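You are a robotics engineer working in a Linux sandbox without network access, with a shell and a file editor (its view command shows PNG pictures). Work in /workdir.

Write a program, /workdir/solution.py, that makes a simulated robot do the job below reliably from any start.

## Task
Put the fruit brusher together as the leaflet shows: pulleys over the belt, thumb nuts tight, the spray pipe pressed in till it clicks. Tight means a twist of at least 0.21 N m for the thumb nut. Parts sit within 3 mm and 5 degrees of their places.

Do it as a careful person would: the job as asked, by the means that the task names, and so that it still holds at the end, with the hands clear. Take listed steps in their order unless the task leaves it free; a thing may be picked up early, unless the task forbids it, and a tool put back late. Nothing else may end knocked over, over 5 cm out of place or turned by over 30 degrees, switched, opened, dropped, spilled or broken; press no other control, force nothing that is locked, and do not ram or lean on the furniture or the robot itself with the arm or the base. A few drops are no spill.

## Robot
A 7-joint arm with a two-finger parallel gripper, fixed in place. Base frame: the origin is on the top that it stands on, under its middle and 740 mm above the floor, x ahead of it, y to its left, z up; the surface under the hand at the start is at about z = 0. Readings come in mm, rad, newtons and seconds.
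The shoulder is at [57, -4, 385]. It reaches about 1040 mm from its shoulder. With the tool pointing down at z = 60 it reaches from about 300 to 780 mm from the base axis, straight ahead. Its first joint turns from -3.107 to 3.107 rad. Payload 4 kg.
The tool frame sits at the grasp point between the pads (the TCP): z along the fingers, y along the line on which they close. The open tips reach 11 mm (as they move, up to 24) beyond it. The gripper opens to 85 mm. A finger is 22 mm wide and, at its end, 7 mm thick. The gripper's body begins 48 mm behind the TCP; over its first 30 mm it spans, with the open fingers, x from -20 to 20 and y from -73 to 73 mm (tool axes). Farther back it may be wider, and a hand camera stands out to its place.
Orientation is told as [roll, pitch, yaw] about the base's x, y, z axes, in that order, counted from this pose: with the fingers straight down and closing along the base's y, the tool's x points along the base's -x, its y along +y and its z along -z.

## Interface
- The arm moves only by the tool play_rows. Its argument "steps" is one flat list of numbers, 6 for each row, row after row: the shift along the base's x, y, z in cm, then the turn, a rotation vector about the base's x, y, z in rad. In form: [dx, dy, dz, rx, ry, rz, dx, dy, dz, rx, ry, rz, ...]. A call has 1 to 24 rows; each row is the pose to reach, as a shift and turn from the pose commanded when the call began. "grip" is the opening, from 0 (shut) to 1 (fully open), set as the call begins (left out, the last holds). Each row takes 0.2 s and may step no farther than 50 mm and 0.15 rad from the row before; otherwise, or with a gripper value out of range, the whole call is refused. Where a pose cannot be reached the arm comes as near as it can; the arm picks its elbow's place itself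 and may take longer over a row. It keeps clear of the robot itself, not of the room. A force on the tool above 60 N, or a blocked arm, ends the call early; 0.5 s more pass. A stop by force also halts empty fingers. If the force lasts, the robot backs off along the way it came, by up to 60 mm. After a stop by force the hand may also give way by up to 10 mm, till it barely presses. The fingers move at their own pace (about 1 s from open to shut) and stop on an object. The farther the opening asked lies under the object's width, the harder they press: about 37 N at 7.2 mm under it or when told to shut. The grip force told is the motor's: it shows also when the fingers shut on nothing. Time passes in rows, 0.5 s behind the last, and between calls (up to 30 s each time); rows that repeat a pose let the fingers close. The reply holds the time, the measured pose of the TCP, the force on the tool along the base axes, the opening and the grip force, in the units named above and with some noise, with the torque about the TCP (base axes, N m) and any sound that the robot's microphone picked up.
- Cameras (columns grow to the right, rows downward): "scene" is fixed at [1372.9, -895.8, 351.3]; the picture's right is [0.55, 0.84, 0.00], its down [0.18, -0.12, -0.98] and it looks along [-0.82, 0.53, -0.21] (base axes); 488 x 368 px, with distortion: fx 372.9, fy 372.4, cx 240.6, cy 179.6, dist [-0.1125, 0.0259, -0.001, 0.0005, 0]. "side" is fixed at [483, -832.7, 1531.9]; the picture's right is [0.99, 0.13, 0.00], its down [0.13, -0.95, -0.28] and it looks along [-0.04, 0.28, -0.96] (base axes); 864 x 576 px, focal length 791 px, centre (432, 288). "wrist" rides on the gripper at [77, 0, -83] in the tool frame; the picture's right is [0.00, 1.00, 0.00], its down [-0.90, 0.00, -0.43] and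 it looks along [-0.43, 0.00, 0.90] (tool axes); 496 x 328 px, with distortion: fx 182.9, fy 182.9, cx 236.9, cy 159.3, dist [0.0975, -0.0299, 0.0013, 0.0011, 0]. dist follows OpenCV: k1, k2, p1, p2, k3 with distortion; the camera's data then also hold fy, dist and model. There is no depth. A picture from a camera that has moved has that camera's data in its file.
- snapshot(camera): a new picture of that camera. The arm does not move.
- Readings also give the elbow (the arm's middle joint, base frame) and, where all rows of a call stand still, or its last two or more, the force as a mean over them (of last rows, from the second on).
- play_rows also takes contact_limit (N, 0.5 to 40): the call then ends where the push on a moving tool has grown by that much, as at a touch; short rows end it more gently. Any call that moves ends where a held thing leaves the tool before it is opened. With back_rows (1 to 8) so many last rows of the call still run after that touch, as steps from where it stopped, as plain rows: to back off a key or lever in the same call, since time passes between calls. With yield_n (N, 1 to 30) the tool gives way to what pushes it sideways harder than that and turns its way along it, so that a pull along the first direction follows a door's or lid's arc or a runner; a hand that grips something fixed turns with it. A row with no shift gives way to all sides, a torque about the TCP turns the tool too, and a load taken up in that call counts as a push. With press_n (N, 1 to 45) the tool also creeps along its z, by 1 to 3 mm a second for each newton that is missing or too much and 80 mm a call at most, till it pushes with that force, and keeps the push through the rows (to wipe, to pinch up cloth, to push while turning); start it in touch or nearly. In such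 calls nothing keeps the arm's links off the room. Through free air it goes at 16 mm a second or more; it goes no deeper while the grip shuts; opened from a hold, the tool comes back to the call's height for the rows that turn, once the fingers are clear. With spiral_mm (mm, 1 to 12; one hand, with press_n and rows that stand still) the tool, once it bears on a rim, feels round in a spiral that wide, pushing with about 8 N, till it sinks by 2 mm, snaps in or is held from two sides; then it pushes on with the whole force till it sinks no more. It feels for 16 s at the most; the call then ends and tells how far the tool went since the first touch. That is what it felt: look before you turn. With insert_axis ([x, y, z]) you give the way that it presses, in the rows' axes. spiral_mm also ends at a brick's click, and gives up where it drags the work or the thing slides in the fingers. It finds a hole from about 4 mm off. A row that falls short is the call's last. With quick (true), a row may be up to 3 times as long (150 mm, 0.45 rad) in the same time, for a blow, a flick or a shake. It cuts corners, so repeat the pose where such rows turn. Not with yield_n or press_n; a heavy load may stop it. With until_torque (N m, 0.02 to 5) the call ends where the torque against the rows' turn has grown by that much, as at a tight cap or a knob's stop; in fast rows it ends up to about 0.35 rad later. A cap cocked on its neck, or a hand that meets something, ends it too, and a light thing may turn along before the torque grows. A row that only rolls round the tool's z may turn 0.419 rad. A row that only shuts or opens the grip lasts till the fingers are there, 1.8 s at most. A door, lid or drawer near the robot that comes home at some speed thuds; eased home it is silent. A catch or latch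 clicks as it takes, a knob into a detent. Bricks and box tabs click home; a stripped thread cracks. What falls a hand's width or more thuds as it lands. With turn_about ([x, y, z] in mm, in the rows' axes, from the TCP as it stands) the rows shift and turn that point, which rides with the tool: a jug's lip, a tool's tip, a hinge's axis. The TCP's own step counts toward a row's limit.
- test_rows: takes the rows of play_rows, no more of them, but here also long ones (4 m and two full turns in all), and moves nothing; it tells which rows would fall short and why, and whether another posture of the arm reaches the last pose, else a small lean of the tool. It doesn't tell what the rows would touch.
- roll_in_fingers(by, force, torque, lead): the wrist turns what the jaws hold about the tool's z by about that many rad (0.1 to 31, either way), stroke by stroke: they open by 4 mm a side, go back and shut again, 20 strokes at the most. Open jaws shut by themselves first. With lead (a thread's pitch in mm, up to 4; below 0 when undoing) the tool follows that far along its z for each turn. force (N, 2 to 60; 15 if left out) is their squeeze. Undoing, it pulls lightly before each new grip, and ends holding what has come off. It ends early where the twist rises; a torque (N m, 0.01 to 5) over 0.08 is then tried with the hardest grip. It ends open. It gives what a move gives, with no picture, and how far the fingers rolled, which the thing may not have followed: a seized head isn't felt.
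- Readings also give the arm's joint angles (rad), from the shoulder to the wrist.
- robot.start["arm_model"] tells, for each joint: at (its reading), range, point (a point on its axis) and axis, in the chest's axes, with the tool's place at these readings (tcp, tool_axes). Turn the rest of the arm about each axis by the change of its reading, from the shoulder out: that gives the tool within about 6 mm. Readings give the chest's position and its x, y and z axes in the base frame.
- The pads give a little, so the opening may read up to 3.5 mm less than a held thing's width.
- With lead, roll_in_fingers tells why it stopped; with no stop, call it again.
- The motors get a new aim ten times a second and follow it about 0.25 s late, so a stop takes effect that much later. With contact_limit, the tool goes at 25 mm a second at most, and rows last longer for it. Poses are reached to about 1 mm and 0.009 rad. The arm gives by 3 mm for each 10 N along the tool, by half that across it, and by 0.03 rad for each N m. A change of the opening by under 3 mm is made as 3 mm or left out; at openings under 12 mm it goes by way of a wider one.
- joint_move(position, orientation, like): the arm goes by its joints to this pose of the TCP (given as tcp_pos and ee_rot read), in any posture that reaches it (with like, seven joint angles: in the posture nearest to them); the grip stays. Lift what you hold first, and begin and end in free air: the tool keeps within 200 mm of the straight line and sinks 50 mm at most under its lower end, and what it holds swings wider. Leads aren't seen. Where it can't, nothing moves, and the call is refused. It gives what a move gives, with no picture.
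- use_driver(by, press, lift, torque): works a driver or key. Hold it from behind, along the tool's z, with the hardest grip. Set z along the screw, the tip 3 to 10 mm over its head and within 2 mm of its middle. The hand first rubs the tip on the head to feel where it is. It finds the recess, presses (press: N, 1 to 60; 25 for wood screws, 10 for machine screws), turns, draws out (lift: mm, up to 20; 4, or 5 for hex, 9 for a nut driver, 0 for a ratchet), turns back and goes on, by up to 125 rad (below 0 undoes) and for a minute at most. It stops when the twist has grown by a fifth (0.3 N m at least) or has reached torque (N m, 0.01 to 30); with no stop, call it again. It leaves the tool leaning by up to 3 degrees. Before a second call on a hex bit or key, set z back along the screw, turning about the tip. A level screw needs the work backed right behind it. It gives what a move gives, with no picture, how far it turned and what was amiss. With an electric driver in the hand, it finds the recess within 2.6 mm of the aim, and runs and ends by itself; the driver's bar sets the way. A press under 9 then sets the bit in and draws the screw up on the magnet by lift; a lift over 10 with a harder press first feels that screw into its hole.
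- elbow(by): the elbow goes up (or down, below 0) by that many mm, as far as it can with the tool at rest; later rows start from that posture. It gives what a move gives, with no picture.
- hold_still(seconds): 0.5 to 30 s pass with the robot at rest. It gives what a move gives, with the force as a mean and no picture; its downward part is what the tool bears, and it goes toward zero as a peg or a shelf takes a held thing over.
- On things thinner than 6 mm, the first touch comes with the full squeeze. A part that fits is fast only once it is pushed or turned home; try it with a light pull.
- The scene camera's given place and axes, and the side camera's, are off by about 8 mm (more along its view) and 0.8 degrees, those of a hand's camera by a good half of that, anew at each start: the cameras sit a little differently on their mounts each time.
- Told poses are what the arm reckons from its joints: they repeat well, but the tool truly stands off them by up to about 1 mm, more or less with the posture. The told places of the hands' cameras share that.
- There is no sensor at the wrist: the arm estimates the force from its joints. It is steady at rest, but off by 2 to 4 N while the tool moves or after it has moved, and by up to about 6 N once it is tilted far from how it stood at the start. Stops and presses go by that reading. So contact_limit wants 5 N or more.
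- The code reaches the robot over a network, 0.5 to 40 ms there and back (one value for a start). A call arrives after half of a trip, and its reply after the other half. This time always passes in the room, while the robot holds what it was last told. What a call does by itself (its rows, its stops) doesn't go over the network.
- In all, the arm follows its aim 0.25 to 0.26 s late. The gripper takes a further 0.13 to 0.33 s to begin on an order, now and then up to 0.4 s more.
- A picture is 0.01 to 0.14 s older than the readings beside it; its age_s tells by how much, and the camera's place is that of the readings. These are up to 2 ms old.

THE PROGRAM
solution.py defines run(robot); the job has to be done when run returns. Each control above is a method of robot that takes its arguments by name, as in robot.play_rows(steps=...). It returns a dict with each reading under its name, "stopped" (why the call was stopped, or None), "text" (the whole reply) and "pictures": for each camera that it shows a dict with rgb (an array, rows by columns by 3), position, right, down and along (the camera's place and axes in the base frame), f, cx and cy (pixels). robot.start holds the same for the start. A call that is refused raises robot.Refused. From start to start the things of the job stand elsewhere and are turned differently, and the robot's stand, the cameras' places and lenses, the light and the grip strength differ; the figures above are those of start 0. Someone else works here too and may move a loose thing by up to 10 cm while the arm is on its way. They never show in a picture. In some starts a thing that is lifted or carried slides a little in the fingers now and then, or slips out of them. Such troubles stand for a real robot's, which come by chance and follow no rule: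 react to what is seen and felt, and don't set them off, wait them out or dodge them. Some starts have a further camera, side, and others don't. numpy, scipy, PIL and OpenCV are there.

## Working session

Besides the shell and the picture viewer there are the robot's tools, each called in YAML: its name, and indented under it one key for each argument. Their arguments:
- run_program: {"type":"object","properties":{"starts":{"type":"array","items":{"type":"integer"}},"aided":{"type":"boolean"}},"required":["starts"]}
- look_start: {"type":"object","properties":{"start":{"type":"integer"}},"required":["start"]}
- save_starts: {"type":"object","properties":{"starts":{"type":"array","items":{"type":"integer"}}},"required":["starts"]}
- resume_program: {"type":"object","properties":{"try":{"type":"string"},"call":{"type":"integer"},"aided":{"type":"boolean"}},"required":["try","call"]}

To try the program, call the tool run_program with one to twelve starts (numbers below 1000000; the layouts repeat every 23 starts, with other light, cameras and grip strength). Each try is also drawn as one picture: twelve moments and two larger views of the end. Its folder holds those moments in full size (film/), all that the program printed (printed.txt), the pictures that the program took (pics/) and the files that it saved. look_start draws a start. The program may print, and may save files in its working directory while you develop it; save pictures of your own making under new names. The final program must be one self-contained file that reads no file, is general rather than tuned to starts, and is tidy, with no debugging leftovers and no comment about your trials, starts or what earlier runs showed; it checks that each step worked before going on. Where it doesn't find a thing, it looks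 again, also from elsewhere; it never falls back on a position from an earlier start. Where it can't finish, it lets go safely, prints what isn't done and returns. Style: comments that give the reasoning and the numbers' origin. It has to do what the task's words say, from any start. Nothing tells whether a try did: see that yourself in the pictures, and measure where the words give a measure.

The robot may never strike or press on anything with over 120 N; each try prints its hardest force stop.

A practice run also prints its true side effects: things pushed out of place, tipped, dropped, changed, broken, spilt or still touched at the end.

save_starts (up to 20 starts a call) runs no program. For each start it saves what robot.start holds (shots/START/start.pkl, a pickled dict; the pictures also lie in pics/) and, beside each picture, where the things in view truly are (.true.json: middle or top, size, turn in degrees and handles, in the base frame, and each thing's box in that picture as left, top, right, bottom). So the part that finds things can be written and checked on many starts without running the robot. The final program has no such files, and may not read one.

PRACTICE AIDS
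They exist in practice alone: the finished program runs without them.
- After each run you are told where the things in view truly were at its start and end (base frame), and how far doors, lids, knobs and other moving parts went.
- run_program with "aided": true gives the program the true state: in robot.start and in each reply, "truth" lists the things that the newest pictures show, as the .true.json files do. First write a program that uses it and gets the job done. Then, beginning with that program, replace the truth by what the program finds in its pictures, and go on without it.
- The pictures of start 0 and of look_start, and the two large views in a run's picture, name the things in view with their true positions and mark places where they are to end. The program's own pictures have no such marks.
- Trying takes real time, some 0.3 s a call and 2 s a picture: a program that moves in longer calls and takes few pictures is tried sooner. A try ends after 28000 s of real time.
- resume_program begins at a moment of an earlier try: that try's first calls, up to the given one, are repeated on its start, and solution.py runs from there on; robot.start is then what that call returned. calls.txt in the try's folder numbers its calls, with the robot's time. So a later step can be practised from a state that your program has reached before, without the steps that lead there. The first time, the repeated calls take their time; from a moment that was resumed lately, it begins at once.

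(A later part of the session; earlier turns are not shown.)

```bash
cd /workdir; cat src/b_arm.py; cat src/f_planning.py
```

```text
# --------------------------------------------------------------------------- the robot

DOWN = np.diag([-1.0, 1.0, -1.0])  # the tool's axes when roll, pitch and yaw are 0
OPEN = 85.0                        # the widest opening
SHOULDER = np.array([60.0, 0.0, 385.0])
WRIST = 309.5                      # from the TCP back to the middle of the wrist
ARM_SPAN = 730.0                   # upper arm 421 plus forearm 314, short of dead straight
EASY_POSTURE = np.array([0.0, 0.5, 0.0, 1.4, 0.0, 1.2, 0.0])  # elbow up, wrist unwound

# The robot's own stand: foot, plate, the arm's column, and a pole with its flange.
STAND = [rod((0, 0, 0), (0, 0, 68), 110), box((-91, 122), (-132, 217), (67, 103)),
         rod((60, 0, 100), (60, 0, 430), 48), rod((-50, 167, 100), (-50, 167, 1300), 28),
         rod((-50, 167, 100), (-50, 167, 118), 46)]


def finger_tip(opening):
    """How far the tips reach beyond the TCP: they swing on links 57.5 long."""
    return math.sqrt(57.5 ** 2 - (opening / 2 - 5.7) ** 2) - 33.0


def finger_solids(opening):
    """Both fingers in the tool's frame: pad, its backing, and the widening knuckle."""
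    tip, inner = finger_tip(opening), opening / 2
    layers = [(11, 0, 7, 0, 37), (8, 7, 11, 6, 37), (14, 0, 22, 37, 47), (19.5, 0, 31, 47, 60)]
    return [box((-x, x), (side * (inner + near), side * (inner + far)), (tip - low, tip - high))
            for x, near, far, low, high in layers for side in (-1, 1)]


def body_solids(opening):
    """The rest of the hand: links, palm, barrel, camera, its counterpart, wrist module."""
    outer = min(opening / 2 + 40, 73)
    links = [box((-20, 20), (side * opening / 2, side * outer), (finger_tip(opening) - 60, -56))
             for side in (-1, 1)]
    return links + [box((-20, 20), (-40, 40), (-48, -56)), box((-20, 20), (-69, 69), (-56, -93)),
                    rod((0, 0, -93), (0, 0, -250), 40), box((66, 99), (-15, 15), (-118, -79)),
                    box((-58, -36), (-22, 22), (-121, -82)), box((30, 78), (-48, 48), (-170, -137))]


@functools.lru_cache(maxsize=None)
def hand_points(opening):
    """Points on the hand, close enough on the fingers that no pin fits between them."""
    return np.concatenate([skin(finger_solids(opening), 6), skin(body_solids(opening), 11)])


def polar(tool):
    """A tool pose as bearing, radius and height about the first joint, twist and lean.

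    The twist is 0 with the camera on the outer side, where the last joint is near 0.
    """
    x, y, z = tool[:3, 3] - SHOULDER * [1, 1, 0]
    bearing = math.atan2(y, x)
    axes = rot(Z * -bearing) @ tool[:3, :3]
    lean = np.cross(-Z, axes[:, 2])
    sine = np.linalg.norm(lean)
    lean *= math.atan2(sine, -axes[2, 2]) / max(sine, 1e-9)
    return np.array([bearing, math.hypot(x, y), z, yaw_of(rot(-lean) @ axes), lean[0], lean[1]])


def from_polar(values):
    bearing, radius, z, twist, lean_x, lean_y = values
    axes = rot(Z * bearing) @ rot([lean_x, lean_y, 0]) @ rot(Z * (twist + math.pi)) @ DOWN
    return pose((SHOULDER[0] + radius * math.cos(bearing), radius * math.sin(bearing), z), axes)


def wrist_span(tool):
    return np.linalg.norm(tool[:3, 3] - WRIST * tool[:3, 2] - SHOULDER)


class Kinematics:
    """Foresees the joint angles along a path, and with them where the arm's links go."""

    def __init__(self, start):
        model = start["arm_model"]
        chest = pose(start["chest position"], np.array(start["chest axes"]).T)
        self.at = np.array(model["at"])
        self.low, self.high = np.array(model["range"]).T + [[0.06], [-0.06]]
        self.points = apply(chest, model["point"])
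        self.axes = unit(model["axis"]) @ chest[:3, :3].T
        self.tool = chest @ pose(model["tcp"], orthonormal(np.array(model["tool_axes"]).T))

    def forward(self, joints):
        """The tool's pose, and each joint's point and axis."""
        matrix, offset = np.eye(3), np.zeros(3)
        points, axes = np.empty((7, 3)), np.empty((7, 3))
        for i, change in enumerate(joints - self.at):
            points[i], axes[i] = matrix @ self.points[i] + offset, matrix @ self.axes[i]
            matrix = matrix @ rot(self.axes[i] * change)
            offset = points[i] - matrix @ self.points[i]
        return pose(offset, matrix) @ self.tool, points, axes

    def solve(self, joints, goal):
        """The joints at a nearby pose, moved as little as may be, as the arm does; or None."""
        for _ in range(10):
            tool, points, axes = self.forward(joints)
            error = np.r_[(goal[:3, 3] - tool[:3, 3]) / 1000,
                          cv2.Rodrigues(goal[:3, :3] @ tool[:3, :3].T)[0].ravel()]
            if np.abs(error).max() < 0.001:
                return joints
            jacobian = np.r_[np.cross(axes, tool[:3, 3] - points).T / 1000, axes.T]
            for _ in range(2):  # the second time without the joints that would pass their ends
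                step = jacobian.T @ np.linalg.solve(jacobian @ jacobian.T + 1e-5 * np.eye(6), error)
                stuck = (((joints <= self.low) & (step < 0)) | ((joints >= self.high) & (step > 0)))
                if not stuck.any():
                    break
                jacobian[:, stuck] = 0
            step *= min(1, 0.3 / max(np.abs(step).max(), 1e-9))
            joints = np.clip(joints + step, self.low, self.high)
        return None

    def link_points(self, joints):
        """Middles of balls (radius LINK_RADIUS) that cover the upper arm, forearm and wrist."""
        _, points, _ = self.forward(joints)
        shoulder, elbow, wrist, flange = points[[1, 3, 5, 6]]
        return np.r_[np.linspace(shoulder, elbow, 12)[4:], np.linspace(elbow, wrist, 9),
                     np.linspace(wrist, flange, 6)[:2]]


LINK_RADIUS = 50.0


class Arm:
    """Moves the robot and keeps count of its commanded pose, which the rows start from."""

    def __init__(self, robot):
        self.robot = robot
        self.kinematics = Kinematics(robot.start)
        self.heard = ""
        self.read(robot.start)
        self.aim = self.tool

    def read(self, reply):
        self.reply = reply
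        axes = Rotation.from_euler("xyz", reply["ee_rot"]).as_matrix() @ DOWN
        self.tool = pose(reply["tcp_pos"], axes)
        self.joints = np.array(reply["joint angles"], float)
        self.width = reply["grip_width"]
        self.heard += "".join(line for line in reply["text"].splitlines() if "heard" in line)

    def play(self, path, **options):
        """Run the poses as rows.  Gives why the call stopped, or None."""
        for first in range(0, len(path), 24):
            rows = path[first:first + 24]
            steps = [np.r_[(row[:3, 3] - self.aim[:3, 3]) / 10, rotvec(row @ inverse(self.aim))]
                     for row in rows]
            self.read(self.robot.play_rows(steps=np.ravel(steps).tolist(), **options))
            why = self.reply["stopped"]
            if not why and "out of reach" in self.reply["text"]:
                why = "out of reach"
            if why:
                self.aim = self.tool
                if "left the tool" in why:
                    raise Dropped(why)
                return why
            self.aim = rows[-1]
        return None

    def follow(self, path):
        """Go along a path through free air and come to rest at its end."""
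        why = self.play(path + path[-1:])
        if why:
            raise Setback(why)
        # In free air the tool rests within 1 mm of its aim, so more is an error of count.
        if not within(self.tool, self.aim, 1.5, 0.015):
            self.aim = self.tool

    def go(self, goal, step=45.0):
        self.follow(straight(self.aim, goal, step))

    def feel(self, path, force):
        """Go slowly along a path; True if a touch of that force ended it early."""
        why = self.play(path + path[-1:], contact_limit=force)
        if why and "force on the tool" not in why:
            raise Setback(why)
        return bool(why)

    def press(self, force, **options):
        """Push straight down with this force; the aim is then where the tool has got to."""
        self.play([self.aim] * 4, press_n=force, insert_axis=[0, 0, -1], **options)
        self.aim = self.tool

    def grip(self, opening):
        self.play([self.aim], grip=opening / OPEN)

    def roll(self, angle, **options):
        """Turn what is between the fingers, stroke by stroke.  True if its twist stopped that."""
        self.read(self.robot.roll_in_fingers(by=angle, **options))
        self.aim = self.tool
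        return "twist" in (self.reply["stopped"] or "")

    def ease_posture(self):
        """Bring the elbow up and the joints away from their ends, with the tool high and free."""
        like = EASY_POSTURE + np.eye(7)[0] * polar(self.aim)[0]
        like[6] = self.twist()
        angles = Rotation.from_matrix(self.aim[:3, :3] @ DOWN).as_euler("xyz")
        try:
            self.read(self.robot.joint_move(position=self.aim[:3, 3].tolist(),
                                            orientation=angles.tolist(), like=like.tolist()))
        except self.robot.Refused as refusal:
            raise Setback(str(refusal))
        self.aim = self.tool

    def twist(self):
        return unwound_twist(self.aim, self.joints)


def unwound_twist(tool, joints):
    """The polar twist, counted on past half a turn on the side where the last joint is."""
    return joints[6] + wrap(polar(tool)[3] - joints[6])


def swing(start, joints, goal, rise, bulge):
    """A path round the first joint from start to goal, `rise` higher and `bulge` farther out."""
    a, b = polar(start), polar(goal)
    a[3] = unwound_twist(start, joints)
    t = np.linspace(0, 1, 81)
    values = a + t[:, None] * (b - a)
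    if rise:
        # Up, over at one height, and down.
        values[:, 1] += bulge
        values[:, 2] = max(a[2], b[2]) + rise
    dense = [from_polar(v) for v in values]
    if rise:
        dense = straight(start, dense[0], 9) + dense + straight(dense[-1], goal, 9)
    path, last = [], start
    for here, then in zip(dense, dense[1:] + [None]):
        if then is None or not within(last, then, 47, 0.145):
            path.append(here)
            last = here
    return path


# ----------------------------------------------------------------------------- planning

TABLE = [box((-1500, 1500), (-1500, 1500), (-50, 0))]
ROOM = 20.0  # clearance on the way between two places; the arm lags and cuts corners


class Load:
    """What sweeps through the room with the tool: the hand, and a part in it if there is one."""

    def __init__(self, opening, shape=None, grip=None):
        self.hand = hand_points(round(opening))
        self.all = self.hand
        if shape is not None:
            self.all = np.r_[self.hand, apply(inverse(grip), shape.points)]


def in_reach(tool):
    """The wrist must be within the arm's span, and not so near that the elbow is at its end."""
    return 275 < wrist_span(tool) < ARM_SPAN


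def trace(kinematics, joints, path, obstacles):
    """The joints at the path's end, or None if the arm cannot follow it with its links clear."""
    for tool in path:
        joints = kinematics.solve(joints, tool)
        if joints is None:
            return None
        if obstacles.clearance(kinematics.link_points(joints), 60) < LINK_RADIUS + 5:
            return None
    return joints


def route(kinematics, start, joints, goal, load, obstacles, floor=30.0):
    """The lowest free path from start to goal and the joints at its end, or None.

    It also keeps clear of the height `floor`, under which things may be that aren't known.
    """
    def gaps(tool):
        points = apply(tool, load.all)
        return np.array([obstacles.clearance(points, ROOM), points[:, 2].min() - floor])

    ends = [(tool, gaps(tool)) for tool in (start, goal)]

    def free(tool):
        # Near an end the path need not have more room than that end has.
        need = [np.minimum(gap - 0.5 + 0.2 * apart(tool, end)[0], ROOM) for end, gap in ends]
        return (gaps(tool) >= np.minimum(*need)).all()

    for rise, bulge in ((0, 0), (1, 0), (25, 0), (50, 0), (80, 0), (120, 0), (80, 50), (120, -50),
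                        (170, 0), (150, 100), (230, 0), (300, 0)):
        path = swing(start, joints, goal, rise, bulge)
        if not all(map(in_reach, path[1:])):
            continue
        steps = (straight(a, b, 24, 0.08) for a, b in zip([start] + path, path))
        if all(map(free, itertools.chain.from_iterable(steps))):
            arrived = trace(kinematics, joints, path, obstacles)
            if arrived is not None:
                return path, arrived
    return None


def viewpoints(target, distance, twist=0.0, outward=12 * DEG, sideways=0.0):
    """Tool poses that show the target from this distance, nearest to the wished-for first."""
    bearing = polar(pose(target, DOWN))[0]
    changes = itertools.product(range(-50, 51, 10), (0, -20, 20), (0, -50, 50))
    for lean, side, spin in sorted(changes, key=lambda c: abs(c[0]) + 1.2 * abs(c[1]) + abs(c[2])):
        tool = from_polar([bearing, 0, 0, wrap(twist + spin * DEG), sideways + side * DEG,
                           -outward - lean * DEG])
        tool[:3, 3] = target - tool[:3, :3] @ (CAMERA + distance * SIGHT)
        if in_reach(tool):
            yield tool


BACK = 55.0   # the hand looks at a part from this far back along its fingers
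PEEK = 12.0   # a held part is measured this far above its first possible touch
RELEASE = 8.0  # the fingers open by this much to let go
RISE = 45.0   # a part is lifted by this much before it is carried off


def raised(tool, height):
    return shift(0, 0, height) @ tool


def backed(tool, distance):
    return tool @ shift(0, 0, -distance)


def lean_of(tool):
    return math.acos(np.clip(-tool[2, 2], -1, 1))


def strain(tool):
    """How unhandy a pose is: leaning, wound up in the wrist, or at the end of the reach."""
    return ((lean_of(tool) / 0.5) ** 2 + (polar(tool)[3] / 2.6) ** 4
            + max(0, wrist_span(tool) - 690) / 25)


class Grasp:
    """A way to hold a part: `grip` is the tool's pose in the part's frame.

    Jaws that come askew first turn the part square to them, to the pose `squared`.
    """

    def __init__(self, thing, tool, squared, width, cost, fitting):
        self.thing, self.width, self.cost = thing, width, cost
        self.grip, self.squaring = inverse(squared) @ tool, inverse(thing.place) @ squared
        self.askew = apart(squared, thing.place)[1] > 4 * DEG
        self.fitting = fitting and not self.askew  # whether the part can be put in with it
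        self.slant = math.acos(np.clip(-self.grip[2, 2], -1, 1))
        self.opening, self.escape, self.deep = None, None, False  # the planner fills these in

    @property
    def tool(self):
        return self.thing.place @ self.squaring @ self.grip

    def close(self):
        self.thing.place, self.squaring = self.thing.place @ self.squaring, np.eye(4)
        self.thing.perched = False

    def resting(self, tip=0.0):
        """The part's axes if it is set down after about this turn round the jaws' axis."""
        lying = (self.thing.place @ self.squaring)[:3, :3]
        return self.thing.handling.levelled(rot(self.tool[:3, 1] * tip) @ lying)

    def righted(self):
        """The same for a turn that rights a fallen part, if the hand then leans by under 66."""
        for axes in map(self.resting, (90 * DEG, -90 * DEG)):
            if axes[2, 2] > self.resting()[2, 2] + 0.5 and (axes @ self.grip[:3, :3])[2, 2] < -0.4:
                return axes
        return None

    @property
    def lift(self):
        """Straight up out of the notches of a rack, then on with a step aside if need be.

        From deep between other things it goes twice as high, to have room to swing.
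        """
        corners = [(0, 15), (0.65, 16), (1, RISE)] + [(1, 2 * RISE)] * self.deep
        return [pose(share * self.escape) @ raised(self.tool, height) for share, height in corners]

    @property
    def load(self):
        return Load(self.width, self.thing.shape, self.grip)


def grasps(thing):
    """The grasps that are within reach, the handiest first."""
    handling, result = thing.handling, []
    points, length = apply(thing.place, thing.shape.points), thing.place[:3, :3] @ handling.length
    for (jaw, (axis, width)), offset in itertools.product(
            enumerate(handling.jaws + handling.other_jaws), handling.offsets):
        across = unit(np.cross(length, Z + 1e-6)) if axis is None else thing.place[:3, :3] @ axis
        if abs(across[2]) > 0.45:
            continue
        point = thing.middle + offset * length
        if axis is not None:
            point[2] = points[np.linalg.norm((points - point)[:, :2], axis=1) < 20, 2].max()
            point[2] -= handling.sink
        for skew in handling.skews:
            closing = rot(Z * skew) @ unit(across * [1, 1, 0])
            squared = pose(point, arc(across, closing)) @ pose(-point) @ thing.place
            yaw = math.atan2(-closing[0], closing[1])
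            for flip, roll, pitch, (k, bite) in itertools.product(
                    (0, math.pi), handling.rolls, handling.pitches, enumerate(handling.bites)):
                axes = rot(Z * (yaw + flip)) @ rot(X * roll) @ rot(Y * pitch) @ DOWN
                tool = pose(point + axes[:, 2] * (bite - finger_tip(width)), axes)
                if in_reach(tool):
                    eye = np.abs(apply(inverse(squared) @ tool, CAMERA)[:2])
                    cost = (strain(tool) + 0.7 * k + abs(offset) / 20 + abs(skew) / 0.1 + width / 50
                            + np.maximum(handling.eye - eye, 0).sum() / 8)
                    result.append(Grasp(thing, tool, squared, width, cost, jaw < len(handling.jaws)))
    return sorted(result, key=lambda grasp: grasp.cost)


class Planner:
    """Plans how one part gets from where it lies to one of several goals."""

    def __init__(self, kinematics, thing, scenery, holders):
        self.kinematics, self.thing = kinematics, thing
        self.scenery = Solids(scenery)
        self.others = Solids(scenery + holders + TABLE)
        self.itself = Solids(moved(thing.place, thing.shape.room))
        self.all = Solids(scenery + holders + TABLE + moved(thing.place, thing.shape.room))

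    def clear(self, tools, points, margin, solids=None):
        return all(in_reach(tool) and (solids or self.others).clearance(
            apply(tool, points), margin + 1) >= margin for tool in tools)

    def can_take(self, grasp):
        """Whether the hand gets to the part and away with it; settles the opening and escape."""
        way = [backed(grasp.tool, distance) for distance in np.linspace(0, BACK, 5)]
        if not self.clear(way[:1], hand_points(round(grasp.width)), 2):
            return False
        points = apply(inverse(grasp.tool) @ self.thing.place, self.thing.shape.points)
        width = 2 * np.abs(points[np.abs(points[:, 0]) < 15, 1]).max()
        for gap in (9, 6.5, 4):
            grasp.opening = round(min(width, grasp.width + 16) + 2 * gap)
            hand = hand_points(grasp.opening)
            if self.clear(way, hand, 2.5) and self.clear(way, hand, 2, self.itself):
                break
        else:
            return False
        # A roller's end may lie under the robot's plate.  Just out of its notches it has 12 mm
        # of play along its axle, and more than that along the rack.
        load, across = grasp.load, unit(grasp.tool[:3, 1] * [1, 1, 0])
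        escapes = [12 * np.cross(Z, across)] + [step * across for step in (12, 30, 55, 85)]
        room = min(2, self.scenery.clearance(apply(grasp.tool, load.all)) - 0.1)
        for grasp.escape in [0 * X] + [side * step for step in escapes for side in (1, -1)]:
            way = straight(*grasp.lift[1:3], 7)
            if self.clear(way, load.hand, 2) and self.clear(way, load.all, room, self.scenery):
                higher = straight(way[-1], raised(way[-1], RISE), 7)
                grasp.deep = (not self.clear(way[-1:], load.all, ROOM)
                              and self.clear(higher[-1:], load.all, ROOM)
                              and self.clear(higher, load.all, 2))
                return True
        return False

    def can_put(self, grasp, goal):
        """Whether the hand gets down to the goal with the part, opens there and comes away."""
        tool = goal @ grasp.grip
        down = [raised(tool, height) for height in (0, 15, 30, 50, 75)]
        away = [backed(tool, distance) for distance in np.linspace(0, BACK, 5)]
        return (self.clear(away, hand_points(round(grasp.width + RELEASE)), 1.2)
                and self.clear(down, hand_points(round(grasp.width)), 1.2))

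    def carry(self, grasp, start, joints, goal, height):
        """The path that brings the held part to this height over the goal, or None."""
        tool = goal @ grasp.grip
        high = raised(tool, height + 25)
        way = route(self.kinematics, start, joints, high, grasp.load, self.others)
        if way and trace(self.kinematics, way[1], straight(high, tool) + [backed(tool, BACK)],
                         self.others) is not None:
            return way[0] + straight(high, raised(tool, height), 13)
        return None

    def best_goals(self, grasp, goals, count):
        """The handiest few of these (cost, goal) pairs that suit the grasp, with their full costs."""
        ranked = [(cost + strain(goal @ grasp.grip), goal) for cost, goal in goals
                  if (goal @ grasp.grip)[2, 2] < 0.05 and in_reach(goal @ grasp.grip)]
        ranked.sort(key=lambda pair: pair[0])
        return list(itertools.islice((p for p in ranked if self.can_put(grasp, p[1])), count))

    def plan(self, start, joints, candidates, goals_for, height):
        """A grasp, the path to where it is looked at, and a goal; or None."""
        takeable = filter(self.can_take, candidates)
        for _ in range(6 if self.thing.perched else 3):
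            batch = [(grasp, self.best_goals(grasp, goals_for(grasp), 3))
                     for grasp in itertools.islice(takeable, 10)]
            batch = [(grasp, goals) for grasp, goals in batch if goals]
            for grasp, goals in sorted(batch, key=lambda pair: pair[0].cost + pair[1][0][0]):
                path, lifted = self.reach_for(grasp, start, joints)
                for _, goal in goals if path else []:
                    if self.carry(grasp, grasp.lift[-1], lifted, goal, height):
                        return grasp, path, goal
        return None

    def reach_for(self, grasp, start, joints):
        """The path to where the part is looked at, and the joints once it is lifted."""
        hover = backed(grasp.tool, BACK)
        way = route(self.kinematics, start, joints, hover, Load(grasp.opening), self.all)
        lifted = trace(self.kinematics, way[1], straight(hover, grasp.tool) + grasp.lift,
                       self.others) if way else None
        return (None, None) if lifted is None else (way[0], lifted)

    def plan_slide(self, start, joints, goal):
        """A grasp with which to slide the part level to the goal, and the path to it; or None."""
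        places = straight(self.thing.place, goal, 20)
        for grasp in itertools.islice(filter(self.can_take, grasps(self.thing)), 40):
            way = [place @ grasp.grip for place in places]
            if self.clear(way, hand_points(round(grasp.width)), 5) and self.can_put(grasp, goal):
                path, lifted = self.reach_for(grasp, start, joints)
                way = [grasp.tool] + way + [backed(way[-1], BACK)]
                if path and trace(self.kinematics, lifted, way, self.others) is not None:
                    return grasp, path
        return None


def stand_places(start, others, table):
    """Places to which the pipe's stand can slide without touching anything, the nearest first."""
    points = np.r_[PIPE.points[::3], skin(PIPE_STAND, 12)]
    corners = skin(PIPE_STAND, 300)
    room = min(others.clearance(apply(start, points)) - 0.5, 8)
    moves = itertools.product(range(-120, 121, 30), range(-210, 211, 30), range(-80, 81, 20))
    for x, y, angle in sorted(moves, key=lambda m: math.hypot(m[0], m[1], 1.5 * m[2]))[1:]:
        goal = start @ upright(x, y, 0, angle * DEG)
        if inset(table, apply(goal, corners)) > 15 and all(
                others.clearance(apply(place, points), 9) >= room
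                for place in straight(start, goal, 10, 0.1)):
            yield goal
```

```bash
cd /workdir; grep -n "" runs/022_start478/log.txt | tail -60 | cut -c1-330; tail -45 runs/022_start478/calls.txt | cut -c1-200
```

```text
96:395s c222 v54   insert 0 [-0.1 -0.6 -0. ] [2.6, -0.4, 4.3] 
97:398s c225 v55   frame 0.87 [ 1.1 -0.4  0.1 -0.  -0.   0. ]
98:398s c225 v55   inspect 0.79 [ 0.1 -0.3  0.6 -0.2  0.   0.6]
99:398s c225 v55 PLAN clamp bar at [ 406.7 -452.8    8.3] up 1 r570 lean 0>0 w20/38  to [ 0. 85. 75.] q3 0.3
100:404s c228 v56   reloc clamp bar 1.00 [-0.2 -0.1 -0.3  0.  -0.  -0.2]
101:414s c234 v57   held 0.89 [ 0.1  0.1  0.9 -0.   0.1  0.2] slid 0.88 [ 0.2  0.1  1.2 -0.  -0.   0.2] 
102:414s c234 v57   frame 0.87 [ 0.3 -0.2  0.4  0.1 -0.   0.1]
103:418s c236 v57   insert 0 [ 0.3 -0.3 -1.6] [0.3, -1.1, -2.6] 
104:421s c239 v58   frame 0.80 [ 0.4 -0.4 -0.  -0.1 -0.   0. ]
105:421s c239 v58   inspect 0.97 [-0.4  0.2  0.5 -0.1  0.3 -0.3]
106:421s c239 v58 PLAN clamp bar at [ 633.3 -357.6    8. ] up 1 r676 lean 0>0 w20/33  to [  0. -85.  75.] q3 -0.1
107:426s c242 v59   reloc clamp bar 1.00 [ 0.   0.1 -0.   0.  -0.   0. ]
108:438s c248 v60   held 0.88 [-1.  -0.4  0.2  0.   0.1  0.2] slid 0.89 [-1.4 -0.5  0.7  0.   0.2  0.2] 
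109:438s c248 v60   frame 0.80 [-0.2  0.2 -0.1  0.   0.   0. ]
110:442s c250 v60   insert 0 [ 0.4 -0.  -1.9] [2.3, -1.5, -0.8] 
111:445s c253 v61   frame 0.84 [ 0.   0.1 -0.2  0.2  0.1 -0. ]
112:445s c253 v61   inspect 0.98 [ 0.3  0.2  0.4 -0.2  0.1 -0.3]
113:445s c253 v61 PLAN thumb nut at [ 135.5 -453.    15.2] up 1 r459 lean 0>0 w29.7/49  to [  0. -85.  91.] q3 -0.1
114:449s c256 v62   reloc thumb nut 0.97 [-0.1  0.2 -0.2  0.  -0.  -0.4]
115:460s c262 v63   held 0.83 [ 0.2 -0.3  0.3  0.2 -0.2  0. ] slid 0.83 [ 0.5  0.   0.2  0.9 -0.9  0. ] 
116:460s c262 v63   frame 0.93 [ 0.2 -0.1 -0.4  0.1 -0.1  0.2]
117:463s c264 v63   insert 0 [-0.1  0.   5.8] [1.7, -1.0, 1.2] 
118:480s c265 v63   spiral 0 [-0.9  1.1  0.8] [0.2, -1.4, 7.0] ['the tool went since the first touch: [-0.5, 0.5, -0.3]']
119:480s c268 v63   screw [ 460.1 -320.4  126.5] the twist at the wrist rose to the torque asked for ['fingers rolled: 9.634']
120:675s c271 v64   frame 0.80 [-0.3 -0.1  0.1  0.  -0.   0.1]
121:675s c271 v64   inspect 0.95 [ 0.2  0.2  0.4  0.8 -0.  -0.4]
122:675s c271 v64 PLAN thumb nut at [ 492.3 -394.7   15.2] up 1 r585 lean 0>0 w29.7/49  to [ 0. 85. 91.] q3 0.3
123:678s c274 v65   reloc thumb nut 0.94 [ 0.  -0.3 -0.2  0.  -0.   0.4]
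124:689s c280 v66   held 0.83 [-0.2 -0.8 -0.1 -0.1  0.1  0. ] slid 0.84 [ 0.  -0.6 -0.3  0.3 -0.3  0. ] 
125:689s c280 v66   frame 0.78 [ 0.  -0.2 -0.1 -0.  -0.   0. ]
126:692s c282 v66   insert 0 [-0.2  0.2  0.8] [-0.2, -1.4, 5.7] 
127:692s c285 v66   screw [ 459.8 -149.9  126.6] the twist at the wrist rose to the torque asked for ['fingers rolled: 8.988']
128:878s c288 v67   frame 0.88 [-0.1  0.1  0.1  0.   0.   0.1]
129:878s c288 v67   inspect 0.94 [-0.3 -0.3  0.4 -0.3 -0.1 -0. ]
130:878s c288 v67 PLAN spray pipe at [ 844.1 -166.4  100.8] up 1 r785 lean 25>25 w12/29  to [-134.     0.   153.5] q3 0.8
131:889s c292 v68   reloc spray pipe 0.90 [ 0.1 -0.2 -1.  -0.   0.  -0.3]
132:897s c297 v68    DROP [ 678.4 -232.3  253.4] 0.0 {} stopped in row 11: the held thing left the tool; the commanded pose is now the measured one
133:897s c297 v68 SETBACK stopped in row 11: the held thing left the tool; the commanded pose is now the measured one
134:911s c304 v71   reloc spray pipe 0.55 [ 0.4 -0.3 -0.4 -0.1 -0.   0. ]
135:911s c304 v71 PLAN spray pipe at [ 702.5 -125.     5.7] up 0 r650 lean 0>90 w12/30  to [-134.     0.   153.5] q3 0.1
136:917s c307 v72   reloc spray pipe 0.56 [-0.1  1.   0.3 -1.3 -0.   0. ]
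137:933s c314 v73   held 0.62 [-0.3  0.2 -0.8 -0.2 -0.1 -0.1] slid 0.72 [-5.6  0.6 -1.  -0.4 -2.4  5.1] SLID
138:933s c314 v73   frame 0.58 [ 0.4 -0.1 -0.8 -0.   0.   0.1]
139:935s c316 v74   held 0.76 [-0.  -0.1 -0.2  0.  -0.2 -0.1] slid 0.76 [ 2.2 -0.2 -0.1  0.  -0.9 -2.5] 
140:935s c316 v74   frame 0.61 [-0.3  0.2 -0.4 -0.2  0.1  0.1]
141:938s c318 v74   insert 0 [ 0.9 -0.5 18.2] [4.3, -5.5, 3.5] 
142:947s c319 v74    STOP stopped in row 4: it sank and bears again, or is held from two sides; the commanded pose is now the measured o [ 307.9 -264.3  163.7] [3.7, -3.7, 2.1]
143:947s c319 v74   spiral 0 [-1.  -8.3  8.7] [3.7, -3.7, 2.1] ['the tool went since the first touch: [-0.8, -7.6, -9.1]']
144:948s c321 v75   held 0.66 [ 0.1 -0.4  0.   0.2  0.1 -0.1] slid 0.67 [ -0.3  -0.2   0.1  -0.  -10.4  -1. ] 
145:948s c321 v75   frame 0.72 [-1.3  0.  -0.4 -0.2  0.2  0. ]
146:950s c323 v76   held 0.77 [ 0.  -0.1 -0.3  0.1  0.  -0. ] slid 0.73 [ 4.6 -0.4 -0.1  0.1 -1.  -4.3] 
147:950s c323 v76   frame 0.61 [ 0.7  0.1 -0.8  0.  -0.   0. ]
148:955s c325 v76   insert 1 [-0.1 -0.7 18. ] [2.2, -3.4, 4.2] 
149:965s c326 v76    STOP stopped in row 4: it sank and bears again, or is held from two sides; the commanded pose is now the measured o [ 309.4 -263.6  164.1] [3.7, -5.5, 1.8]
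150:965s c326 v76   spiral 1 [-0.1 -7.   9.8] [3.7, -5.5, 1.8] ['the tool went since the first touch: [-0.7, -6.0, -7.9]']
151:967s c328 v77   held 0.56 [ 0.2 -0.6 -0.1  0.2  0.2  0.1] slid 0.63 [ -0.7  -0.4  -0.    0.1 -10.4  -0.1] SLID
152:967s c328 v77   frame 0.69 [-0.9  0.  -0.6 -0.1  0.2  0. ]
153:967s c328 v77 SETBACK a spray pipe has slid too far in the fingers
154:969s c329 v77    STOP stopped in row 3: the arm was blocked; the commanded pose is now the measured one [ 319.9 -273.5  168.2] [1.5, -8.9, -12.7]
155:981s c335 v77 END Not fitted: spray pipe (1 of 1)
291 888.9 s play_rows
292 888.9 s snapshot
293 889.9 s play_rows
294 892.3 s play_rows
295 893.8 s play_rows
296 896.6 s play_rows
297 899.3 s play_rows
298 901.6 s play_rows
299 903.6 s play_rows
300 903.6 s snapshot
301 907.2 s play_rows
302 907.2 s snapshot
303 911.2 s play_rows
304 911.2 s snapshot
305 913.4 s play_rows
306 916.9 s play_rows
307 917.0 s snapshot
308 918.0 s play_rows
309 920.4 s play_rows
310 921.7 s play_rows
311 924.4 s play_rows
312 930.0 s play_rows
313 932.8 s play_rows
314 932.8 s snapshot
315 934.6 s play_rows
316 934.6 s snapshot
317 936.3 s play_rows
318 938.4 s play_rows
319 947.0 s play_rows
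320 948.3 s play_rows
321 948.3 s snapshot
322 950.4 s play_rows
323 950.5 s snapshot
324 952.8 s play_rows
325 954.9 s play_rows
326 965.3 s play_rows
327 966.7 s play_rows
328 966.7 s snapshot
329 969.2 s play_rows
330 970.8 s play_rows
331 971.9 s play_rows
332 973.7 s play_rows
333 977.8 s play_rows
334 981.3 s play_rows
335 983.6 s joint_move
```

```bash
cd /workdir; ls runs/022_start478 runs/022_start478/film; ls runs/022_start478/pics | tail -12; sed -n 1,330p src/d_shapes.py | grep -n -i -A14 "pipe" | sed -n 1,120p
```

```text
runs/022_start478:
calls.txt
film
film.png
log.txt
pics
printed.txt
rec.pkl
solution.py

runs/022_start478/film:
00_0s.png
01_29s.png
02_73s.png
03_101s.png
04_130s.png
05_167s.png
06_235s.png
07_297s.png
08_368s.png
09_457s.png
10_876s.png
11_984s.png
353_wrist.json
353_wrist.png
361_wrist.json
361_wrist.png
363_wrist.json
363_wrist.png
368_wrist.json
368_wrist.png
370_wrist.json
370_wrist.png
375_wrist.json
375_wrist.png
75:# sockets for the pipe are at -x.
76-NOTCHES = (-87.0, -29.0, 29.0, 87.0)
77-PLATE_TOP, WALL_Y, WALL_TOP, NOTCH_FLOOR = 6.4, 85.0, 75.0, 45.0
78-STUD_TOP, SOCKET_X, SOCKET_TOP = 105.3, -134.0, 79.5
79-BELT = box((-110, 110), (102, 117), (0, 50.5))
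80-
81-
82-def frame_shape():
83-    solids, sharp, cylinders = [box((-149, 124), (-102, 121), (0, 6.4)), BELT], [], []
84-    ends = [-122] + [x + side * 10.5 for x in NOTCHES for side in (-1, 1)] + [122]
85-    for y in (-WALL_Y, WALL_Y):
86-        faces = (y - 5, y + 5)
87-        solids.append(box((-122, 122), faces, (0, NOTCH_FLOOR)))
88-        for a, b in zip(ends[::2], ends[1::2]):  # the five teeth, with 1.9 mm chamfers
89-            solids.append(box((a, b), faces, (NOTCH_FLOOR - 1, WALL_TOP)))
--
181:PIPE_LEG = 96.0      # from the crossbar's axis down to the legs' ends
182:PIPE_STORED = 100.0  # the crossbar's height while the legs are in the stand
183:PIPE_STAND = [box((-23, 23), (-108, 108), (-PIPE_STORED, 23 - PIPE_STORED))]
184-
185-
186:def pipe_shape():
187-    """From the middle of its crossbar, which runs along y; legs and nozzles point down."""
188-    cylinders, solids = [((0, -66, 0), (0, 66, 0), 6, 24)], [rod((0, -85, 0), (0, 85, 0), 6)]
189-    for side in (-1, 1):
190:        leg = (0, side * WALL_Y, -18), (0, side * WALL_Y, -PIPE_LEG + 14)
191-        cylinders.append((*leg, 6, 12))
192:        solids.append(rod((0, side * WALL_Y, -6), (0, side * WALL_Y, -PIPE_LEG), 6))
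193-        for angle in np.arange(1, 5) * 18 * DEG:  # the bend, of radius 16.5
194-            at = np.array([0, side * (68.5 + 16.5 * math.cos(angle)), 16.5 * (math.sin(angle) - 1)])
195-            along = np.array([0, -side * math.sin(angle), math.cos(angle)])
196-            cylinders.append((at - along, at + along, 6, 1))
197-    nozzles = [((0, y, -7), (0, y, -16)) for y in (-45, 0, 45)]
198-    cylinders += [(*nozzle, 3.7, 2) for nozzle in nozzles]
199-    hiding = [rod((0, -70, 0), (0, 70, 0), 6)]
200:    hiding += [rod((0, y, -16), (0, y, -PIPE_LEG), 6) for y in (-WALL_Y, WALL_Y)]
201:    ends = [ring((0, y, 1 - PIPE_LEG), 5.8, 24) for y in (-WALL_Y, WALL_Y)]
202:    return Shape("spray pipe", hiding, [ring(end, 3, 4) for _, end in nozzles], cylinders, ends,
203-                 room=solids + [rod(*nozzle, 4) for nozzle in nozzles], patch=(160, 10),
204:                 rests=[(PIPE_STORED, 90 * Z), (6, 120 * unit([-1, 1, 1]))])  # stored; lying flat
205-
206-
207-LEAN = 60 * DEG
208-
209-
210-def on_leaflet(u, v):
211-    """A point of the leaflet's face, u to the right of its lower edge's middle and v up it."""
212-    return np.array([u, v * math.cos(LEAN), 4.7 + v * math.sin(LEAN)])
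213-
214-
215-def leaflet_shape():
216-    """A board of 420 x 300 that leans back on a prop.  It faces -y."""
217-    corners = [on_leaflet(u, v) for u, v in ((-210, 0), (210, 0), (210, 300), (-210, 300))]
218-    sharp = [line(a, b, 30) for a, b in zip(corners, corners[1:] + corners[:1])]
--
225:PIPE, LEAFLET = pipe_shape(), leaflet_shape()
226-
227-
228-class Handling:
229-    """How a part is gripped and put in.
230-
231-    jaws: axes of the part along which the fingers may close, with its width there.  A round
232-        part has no such axis: the fingers close across its length.
233-    other_jaws: the same for grips that will not do to put it in.
234-    sink: the fingers aim this far under its top (at a round part's axis), and reach on by one
235-        of `bites`.
236-    length, offsets: the part's long axis, and how far along it that point may lie.
237-    rolls, pitches, skews (degrees): the hand may lean toward a finger (on round parts), lean
238-        along the jaws, and stand askew.
239-    twins: turns of the part that make no difference.
--
286:    PIPE: Handling([(None, 12)], 6, (7.5, 3.5), turns(Z, 2), PIPE_LEG - 74, ups=(X, -X),
287-                   offsets=(23, -23), rolls=range(0, 61, 10), pitches=(0, 15, 30, 45),
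288:                   eye=(35, 120), holder=PIPE_STAND),
289-}
290:COUNTS = {BRUSH: 2, SPONGE: 2, PIPE: 1, BAR: 2, NUT: 2, BLOCK: 8}  # large ones first
291-AXLES = [shift(x, 0, NOTCH_FLOOR + 20) for x in NOTCHES]  # with the pulleys over the belt
292-SEATS = {
293-    BLOCK: [shift(x, y, NOTCH_FLOOR) for y in (WALL_Y, -WALL_Y) for x in NOTCHES],
294-    BRUSH: AXLES,
295-    SPONGE: AXLES,
296-    BAR: [shift(0, y, WALL_TOP) for y in (WALL_Y, -WALL_Y)],
297-    NUT: [shift(0, y, WALL_TOP + 16) for y in (WALL_Y, -WALL_Y)],
298:    PIPE: [shift(SOCKET_X, 0, SOCKET_TOP + 74)],
299-}
300-
301-
302-class Thing:
303-    """One of the parts, and where it was last seen."""
304-
305-    def __init__(self, shape, place, perched=False):
306-        self.shape, self.place, self.handling = shape, place, HANDLING[shape]
307-        self.fitted = False
308-        self.perched = perched  # whether it has fallen onto other things
309-        self.moves = 0  # how often it has been set down on the table
310-
311-    @property
312-    def middle(self):
```

```bash
cd /workdir/dev; cat rec.py r_job.py r_drop.py g8.py D.py build.py
```

```text
# development recorder
import pickle, time
SHOTS, CALLS, NOTES, PERCH = [], [], [], []
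LOG = open('log.txt', 'w')
np.set_printoptions(precision=1, suppress=True, linewidth=200)
def log(*a):
    print(f"{CALLS[-1]['t'] if CALLS else 0:.0f}s c{NCALL[0]} v{len(SHOTS)-1}", *a, file=LOG, flush=True)
NCALL = [0]
_init = View.__init__
def _view(self, picture, tool, opening, mount):
    _init(self, picture, tool, opening, mount); NCALL[0] += 1
    p = {k: v for k, v in picture.items() if k != 'rgb'}
    self.index = len(SHOTS); SHOTS.append((p, tool, opening, NCALL[0]))
View.__init__ = _view
_read = Arm.read
def _read2(self, reply):
    _read(self, reply)
    if hasattr(self, 'aim'): NCALL[0] += 1
    for l in reply['text'].splitlines():
        if 'heard' in l: log('   ', l)
Arm.read = _read2
_play = Arm.play
def _play2(self, path, **o):
    try: w = _play(self, path, **o)
    except Dropped as e: log('   DROP', self.tool[:3, 3], self.width, o, str(e)[:150]); raise
    CALLS.append(dict(t=self.reply['time_s'], n=len(path), o=o, why=w, goal=path[-1], tool=self.tool, q=self.joints, w=self.width, f=self.reply['wrist_force'], cpu=time.process_time(), c=NCALL[0]))
    if w and 'as much as was asked' not in w: log('   STOP', w[:110], self.tool[:3,3], self.reply['wrist_force'])
    return w
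Arm.play = _play2
def rel(a, b):
    d = inverse(a) @ b
    return np.r_[d[:3, 3], rotvec(d) / DEG]
def extra(reply):
    return [l[:160] for l in reply['text'].splitlines() if not l.startswith(('time_s','tcp_','ee_rot','ft_t','grasp_f','joint','elbow','chest'))]
def note(kind, *a):
    if kind == 'plan':
        g, goal, seat, arm = a
        log(f"PLAN {g.thing.shape.name} at {g.thing.middle} up {g.thing.place[2,2]:.0f} r{polar(g.tool)[1]:.0f} lean {lean_of(g.tool)/DEG:.0f}>{lean_of(goal@g.grip)/DEG:.0f} w{g.width}/{g.opening} {'skew' if g.askew else ''} to {seat[:3,3] if seat is not None else ('table', goal[:3,3])} q3 {arm.joints[2]:.1f}")
    elif kind == 'relocate':
        t, place, share, views = a
        p = min((place @ w for w in t.handling.twins), key=lambda w: apart(w, t.place)[1])
        log(f"  reloc {t.shape.name} {share:.2f}", rel(t.place, p)); NOTES.append((kind, views[0].index, t.shape.name, place, share))
    elif kind == 'frame':
        place, share, view, others, old = a
        log(f"  frame {share:.2f}", rel(old, place)); NOTES.append((kind, view.index, 'frame', place, share))
    elif kind == 'held':
        g, exp, seen, share, slid, better, view, slipped = a
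        log(f"  held {share:.2f}", rel(exp, seen), f"slid {better:.2f}", rel(exp, slid), 'SLID' if slipped else ''); NOTES.append((kind, view.index, g.thing.shape.name, seen, share)); NOTES.append(('slid', view.index, g.thing.shape.name, slid, better))
    elif kind in ('insert', 'spiral'):
        log(' ', kind, a[1], a[2], a[3]['wrist_force'], [l for l in extra(a[3]) if 'went' in l] if kind == 'spiral' else '')
    elif kind == 'inspect':
        t, seat, place, share, view, others = a
        log(f"  inspect {share:.2f}", rel(seat, place)); NOTES.append((kind, view.index, t.shape.name, place, share))
    elif kind == 'screw':
        log('  screw', a[0][:3, 3], a[1]['stopped'], [l for l in extra(a[1]) if 'rolled' in l])
    elif kind == 'perched':
        sh, place, share, views, near, job = a
        log('  perched', sh.name, round(share, 2), None if place is None else rel(job.frame, place)); NOTES.extend((kind, v.index, sh.name, place, share) for v in views)
        PERCH.append(dict(name=sh.name, views=[v.index for v in views], near=near, things=[(t.shape.name, t.place, t.fitted) for t in job.things], racked=job.racked, stand=job.stand))
    elif kind == 'slide':
        log('SLIDE', a[0][:3, 3], rel(a[0], a[1]))
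    elif kind == 'twist':
        if 'TWIST' in globals():
            arm = a[0].arm; arm.grip(0); t0 = arm.tool; T = lambda: round(arm.reply['ft_torque'][2], 2); out = [T()]; base = arm.aim
            for k in range(1, 9):
                arm.play([base @ turn(Z, 0.015 * k)] * 3); out.append(T())
                if abs(out[-1] - out[0]) > 0.3: break
            log('  twist', out, rel(t0, arm.tool)); arm.play([base])
    elif kind == 'setback':
        log('SETBACK', a[0])
    else:
        log(kind, *a)
def dump(job, **more):
    pickle.dump(dict(perch=PERCH, shots=SHOTS, calls=CALLS, notes=NOTES, mount=job.mount, frame=job.frame, leaflet=job.leaflet, table=job.table, world=getattr(job, 'world', None), things=[(t.shape.name, t.place, t.fitted) for t in job.things], start={k: v for k, v in job.robot.start.items() if k != 'pictures'}, **more), open('rec.pkl', 'wb'))
_survey = Workshop.survey
def _survey2(self):
    _survey(self); self.world = [(t.shape.name, t.place) for t in self.things]
    log('survey', self.frame[:3, 3], self.mount[:3, 3], cv2.minAreaRect(self.table)[1], [s.name[0] for s in self.order], len(self.things))
Workshop.survey = _survey2
_run, _jinit, JOBS = run, Job.__init__, []
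def _j(self, robot): JOBS.append(self); _jinit(self, robot)
Job.__init__ = _j
def run(robot):
    try: _run(robot); log('END', JOBS[0].report())
    finally: dump(JOBS[0])
# development: let parts fall over the frame, to practise the recovery
_carry = Job.carry
DROP = {}
def _carry2(self, goal, height):
    g = self.held; kind = 'roller' if 'roller' in g.thing.shape.name else g.thing.shape.name
    if not DROP:
        DROP['rng'] = rng = np.random.default_rng(int(np.asarray(self.robot.start['pictures']['wrist']['rgb']).sum()))
        DROP.update({'bearing block': rng.integers(3, 9), 'roller': rng.integers(1, 5), 'clamp bar': rng.integers(1, 3), 'thumb nut': rng.integers(1, 3), 'spray pipe': 1})
    if apart(goal, self.frame)[0] < 230 and goal[2, 3] > 40:
        DROP[kind] -= 1
        if DROP[kind] == 0:
            path = self.planner(g.thing).carry(g, self.arm.aim, self.arm.joints, goal, height)
            if path:
                d = max(1, DROP['rng'].uniform(-25, 130))
                path = [t for a, b in zip([self.arm.aim] + path, path) for t in straight(a, b, 20)]
                ds = np.array([np.linalg.norm(((t @ inverse(g.grip))[:3, 3] - goal[:3, 3])[:2]) for t in path])
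                k = len(path) - 1 if d == 1 else int(np.argmax(ds < d))
                self.arm.follow(path[:k + 1])
                log('FORCED DROP', kind, rel(self.frame, self.arm.tool @ inverse(g.grip)))
                self.arm.grip(min(85, g.width + 16)); self.arm.play([self.arm.aim] * 3); self.arm.grip(0)
                raise Dropped('forced')
    return _carry(self, goal, height)
Job.carry = _carry2
# g8.py run:view[:crop] ... ; shows the noted fits (any kind) over the views
from D import *
import sys
SH={s.name:s for s in list(COUNTS)+[FRAME]}; R={}; ims=[]
for a in sys.argv[1:]:
    f=a.split(':'); run=glob.glob('/workdir/runs/'+f[0].replace('_','_start'))[0]; i=int(f[1]); r=R.get(run) or R.setdefault(run,load(run))
    its=[(SH[n],p) for k,j,n,p,sh in r['notes'] if j==i and k in ('relocate','inspect','perched','held') and p is not None]
    c=int(f[2]) if len(f)>2 else None
    ims.append(draw(r['V'][i],its,max(1,160//c) if c else 1,crop=c,text=a))
tile(ims,3 if len(ims)>4 else 2,'../v/a.png')
from S import *
from vis import *
import glob, time, json
def pics(path): return [f for f in sorted(glob.glob(path+'/pics/*_wrist.png'),key=lambda f:int(f.split('/')[-1].split('_')[0]))[1:]]
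def load(path, fresh=False):
    r=pickle.load(open(path+'/rec.pkl','rb'))
    mount=np.eye(4) if fresh else r['mount'].copy()
    V=[]; F=pics(path)
    for p,tool,op,ci in r['shots']:
        p=dict(p); p['rgb']=cv2.imdecode(p['rgb'],1) if 'rgb' in p else cv2.imread(F[len(V)])[:,:,::-1]; v=View(p,tool,op,mount); v.call=ci; v.index=len(V); V.append(v)
    r['V']=V; r['mount']=mount
    return r
SURV=sorted(glob.glob('/workdir/runs/01[34]_*'))
def lay_of(path): return int(path.split('start')[-1])%23
import sys,glob
src=''.join(open(f).read() for f in sorted(glob.glob('/workdir/src/*.py')))
open('/workdir/dev/S.py','w').write(src)
for extra in sys.argv[1:]: src+='\n\n'+open(f'/workdir/dev/{extra}.py').read()
open('/workdir/solution.py','w').write(src)
```

```bash
cd /workdir/dev; python g8.py 022_478:73 022_478:74 022_478:75 022_478:77; python -c "
import cv2
im=cv2.imread('../v/a.png'); print(im.shape); cv2.imwrite('../v/a.png',cv2.resize(im,None,fx=1.5,fy=1.5,interpolation=cv2.INTER_CUBIC))"
```

```text
(656, 992, 3)
```

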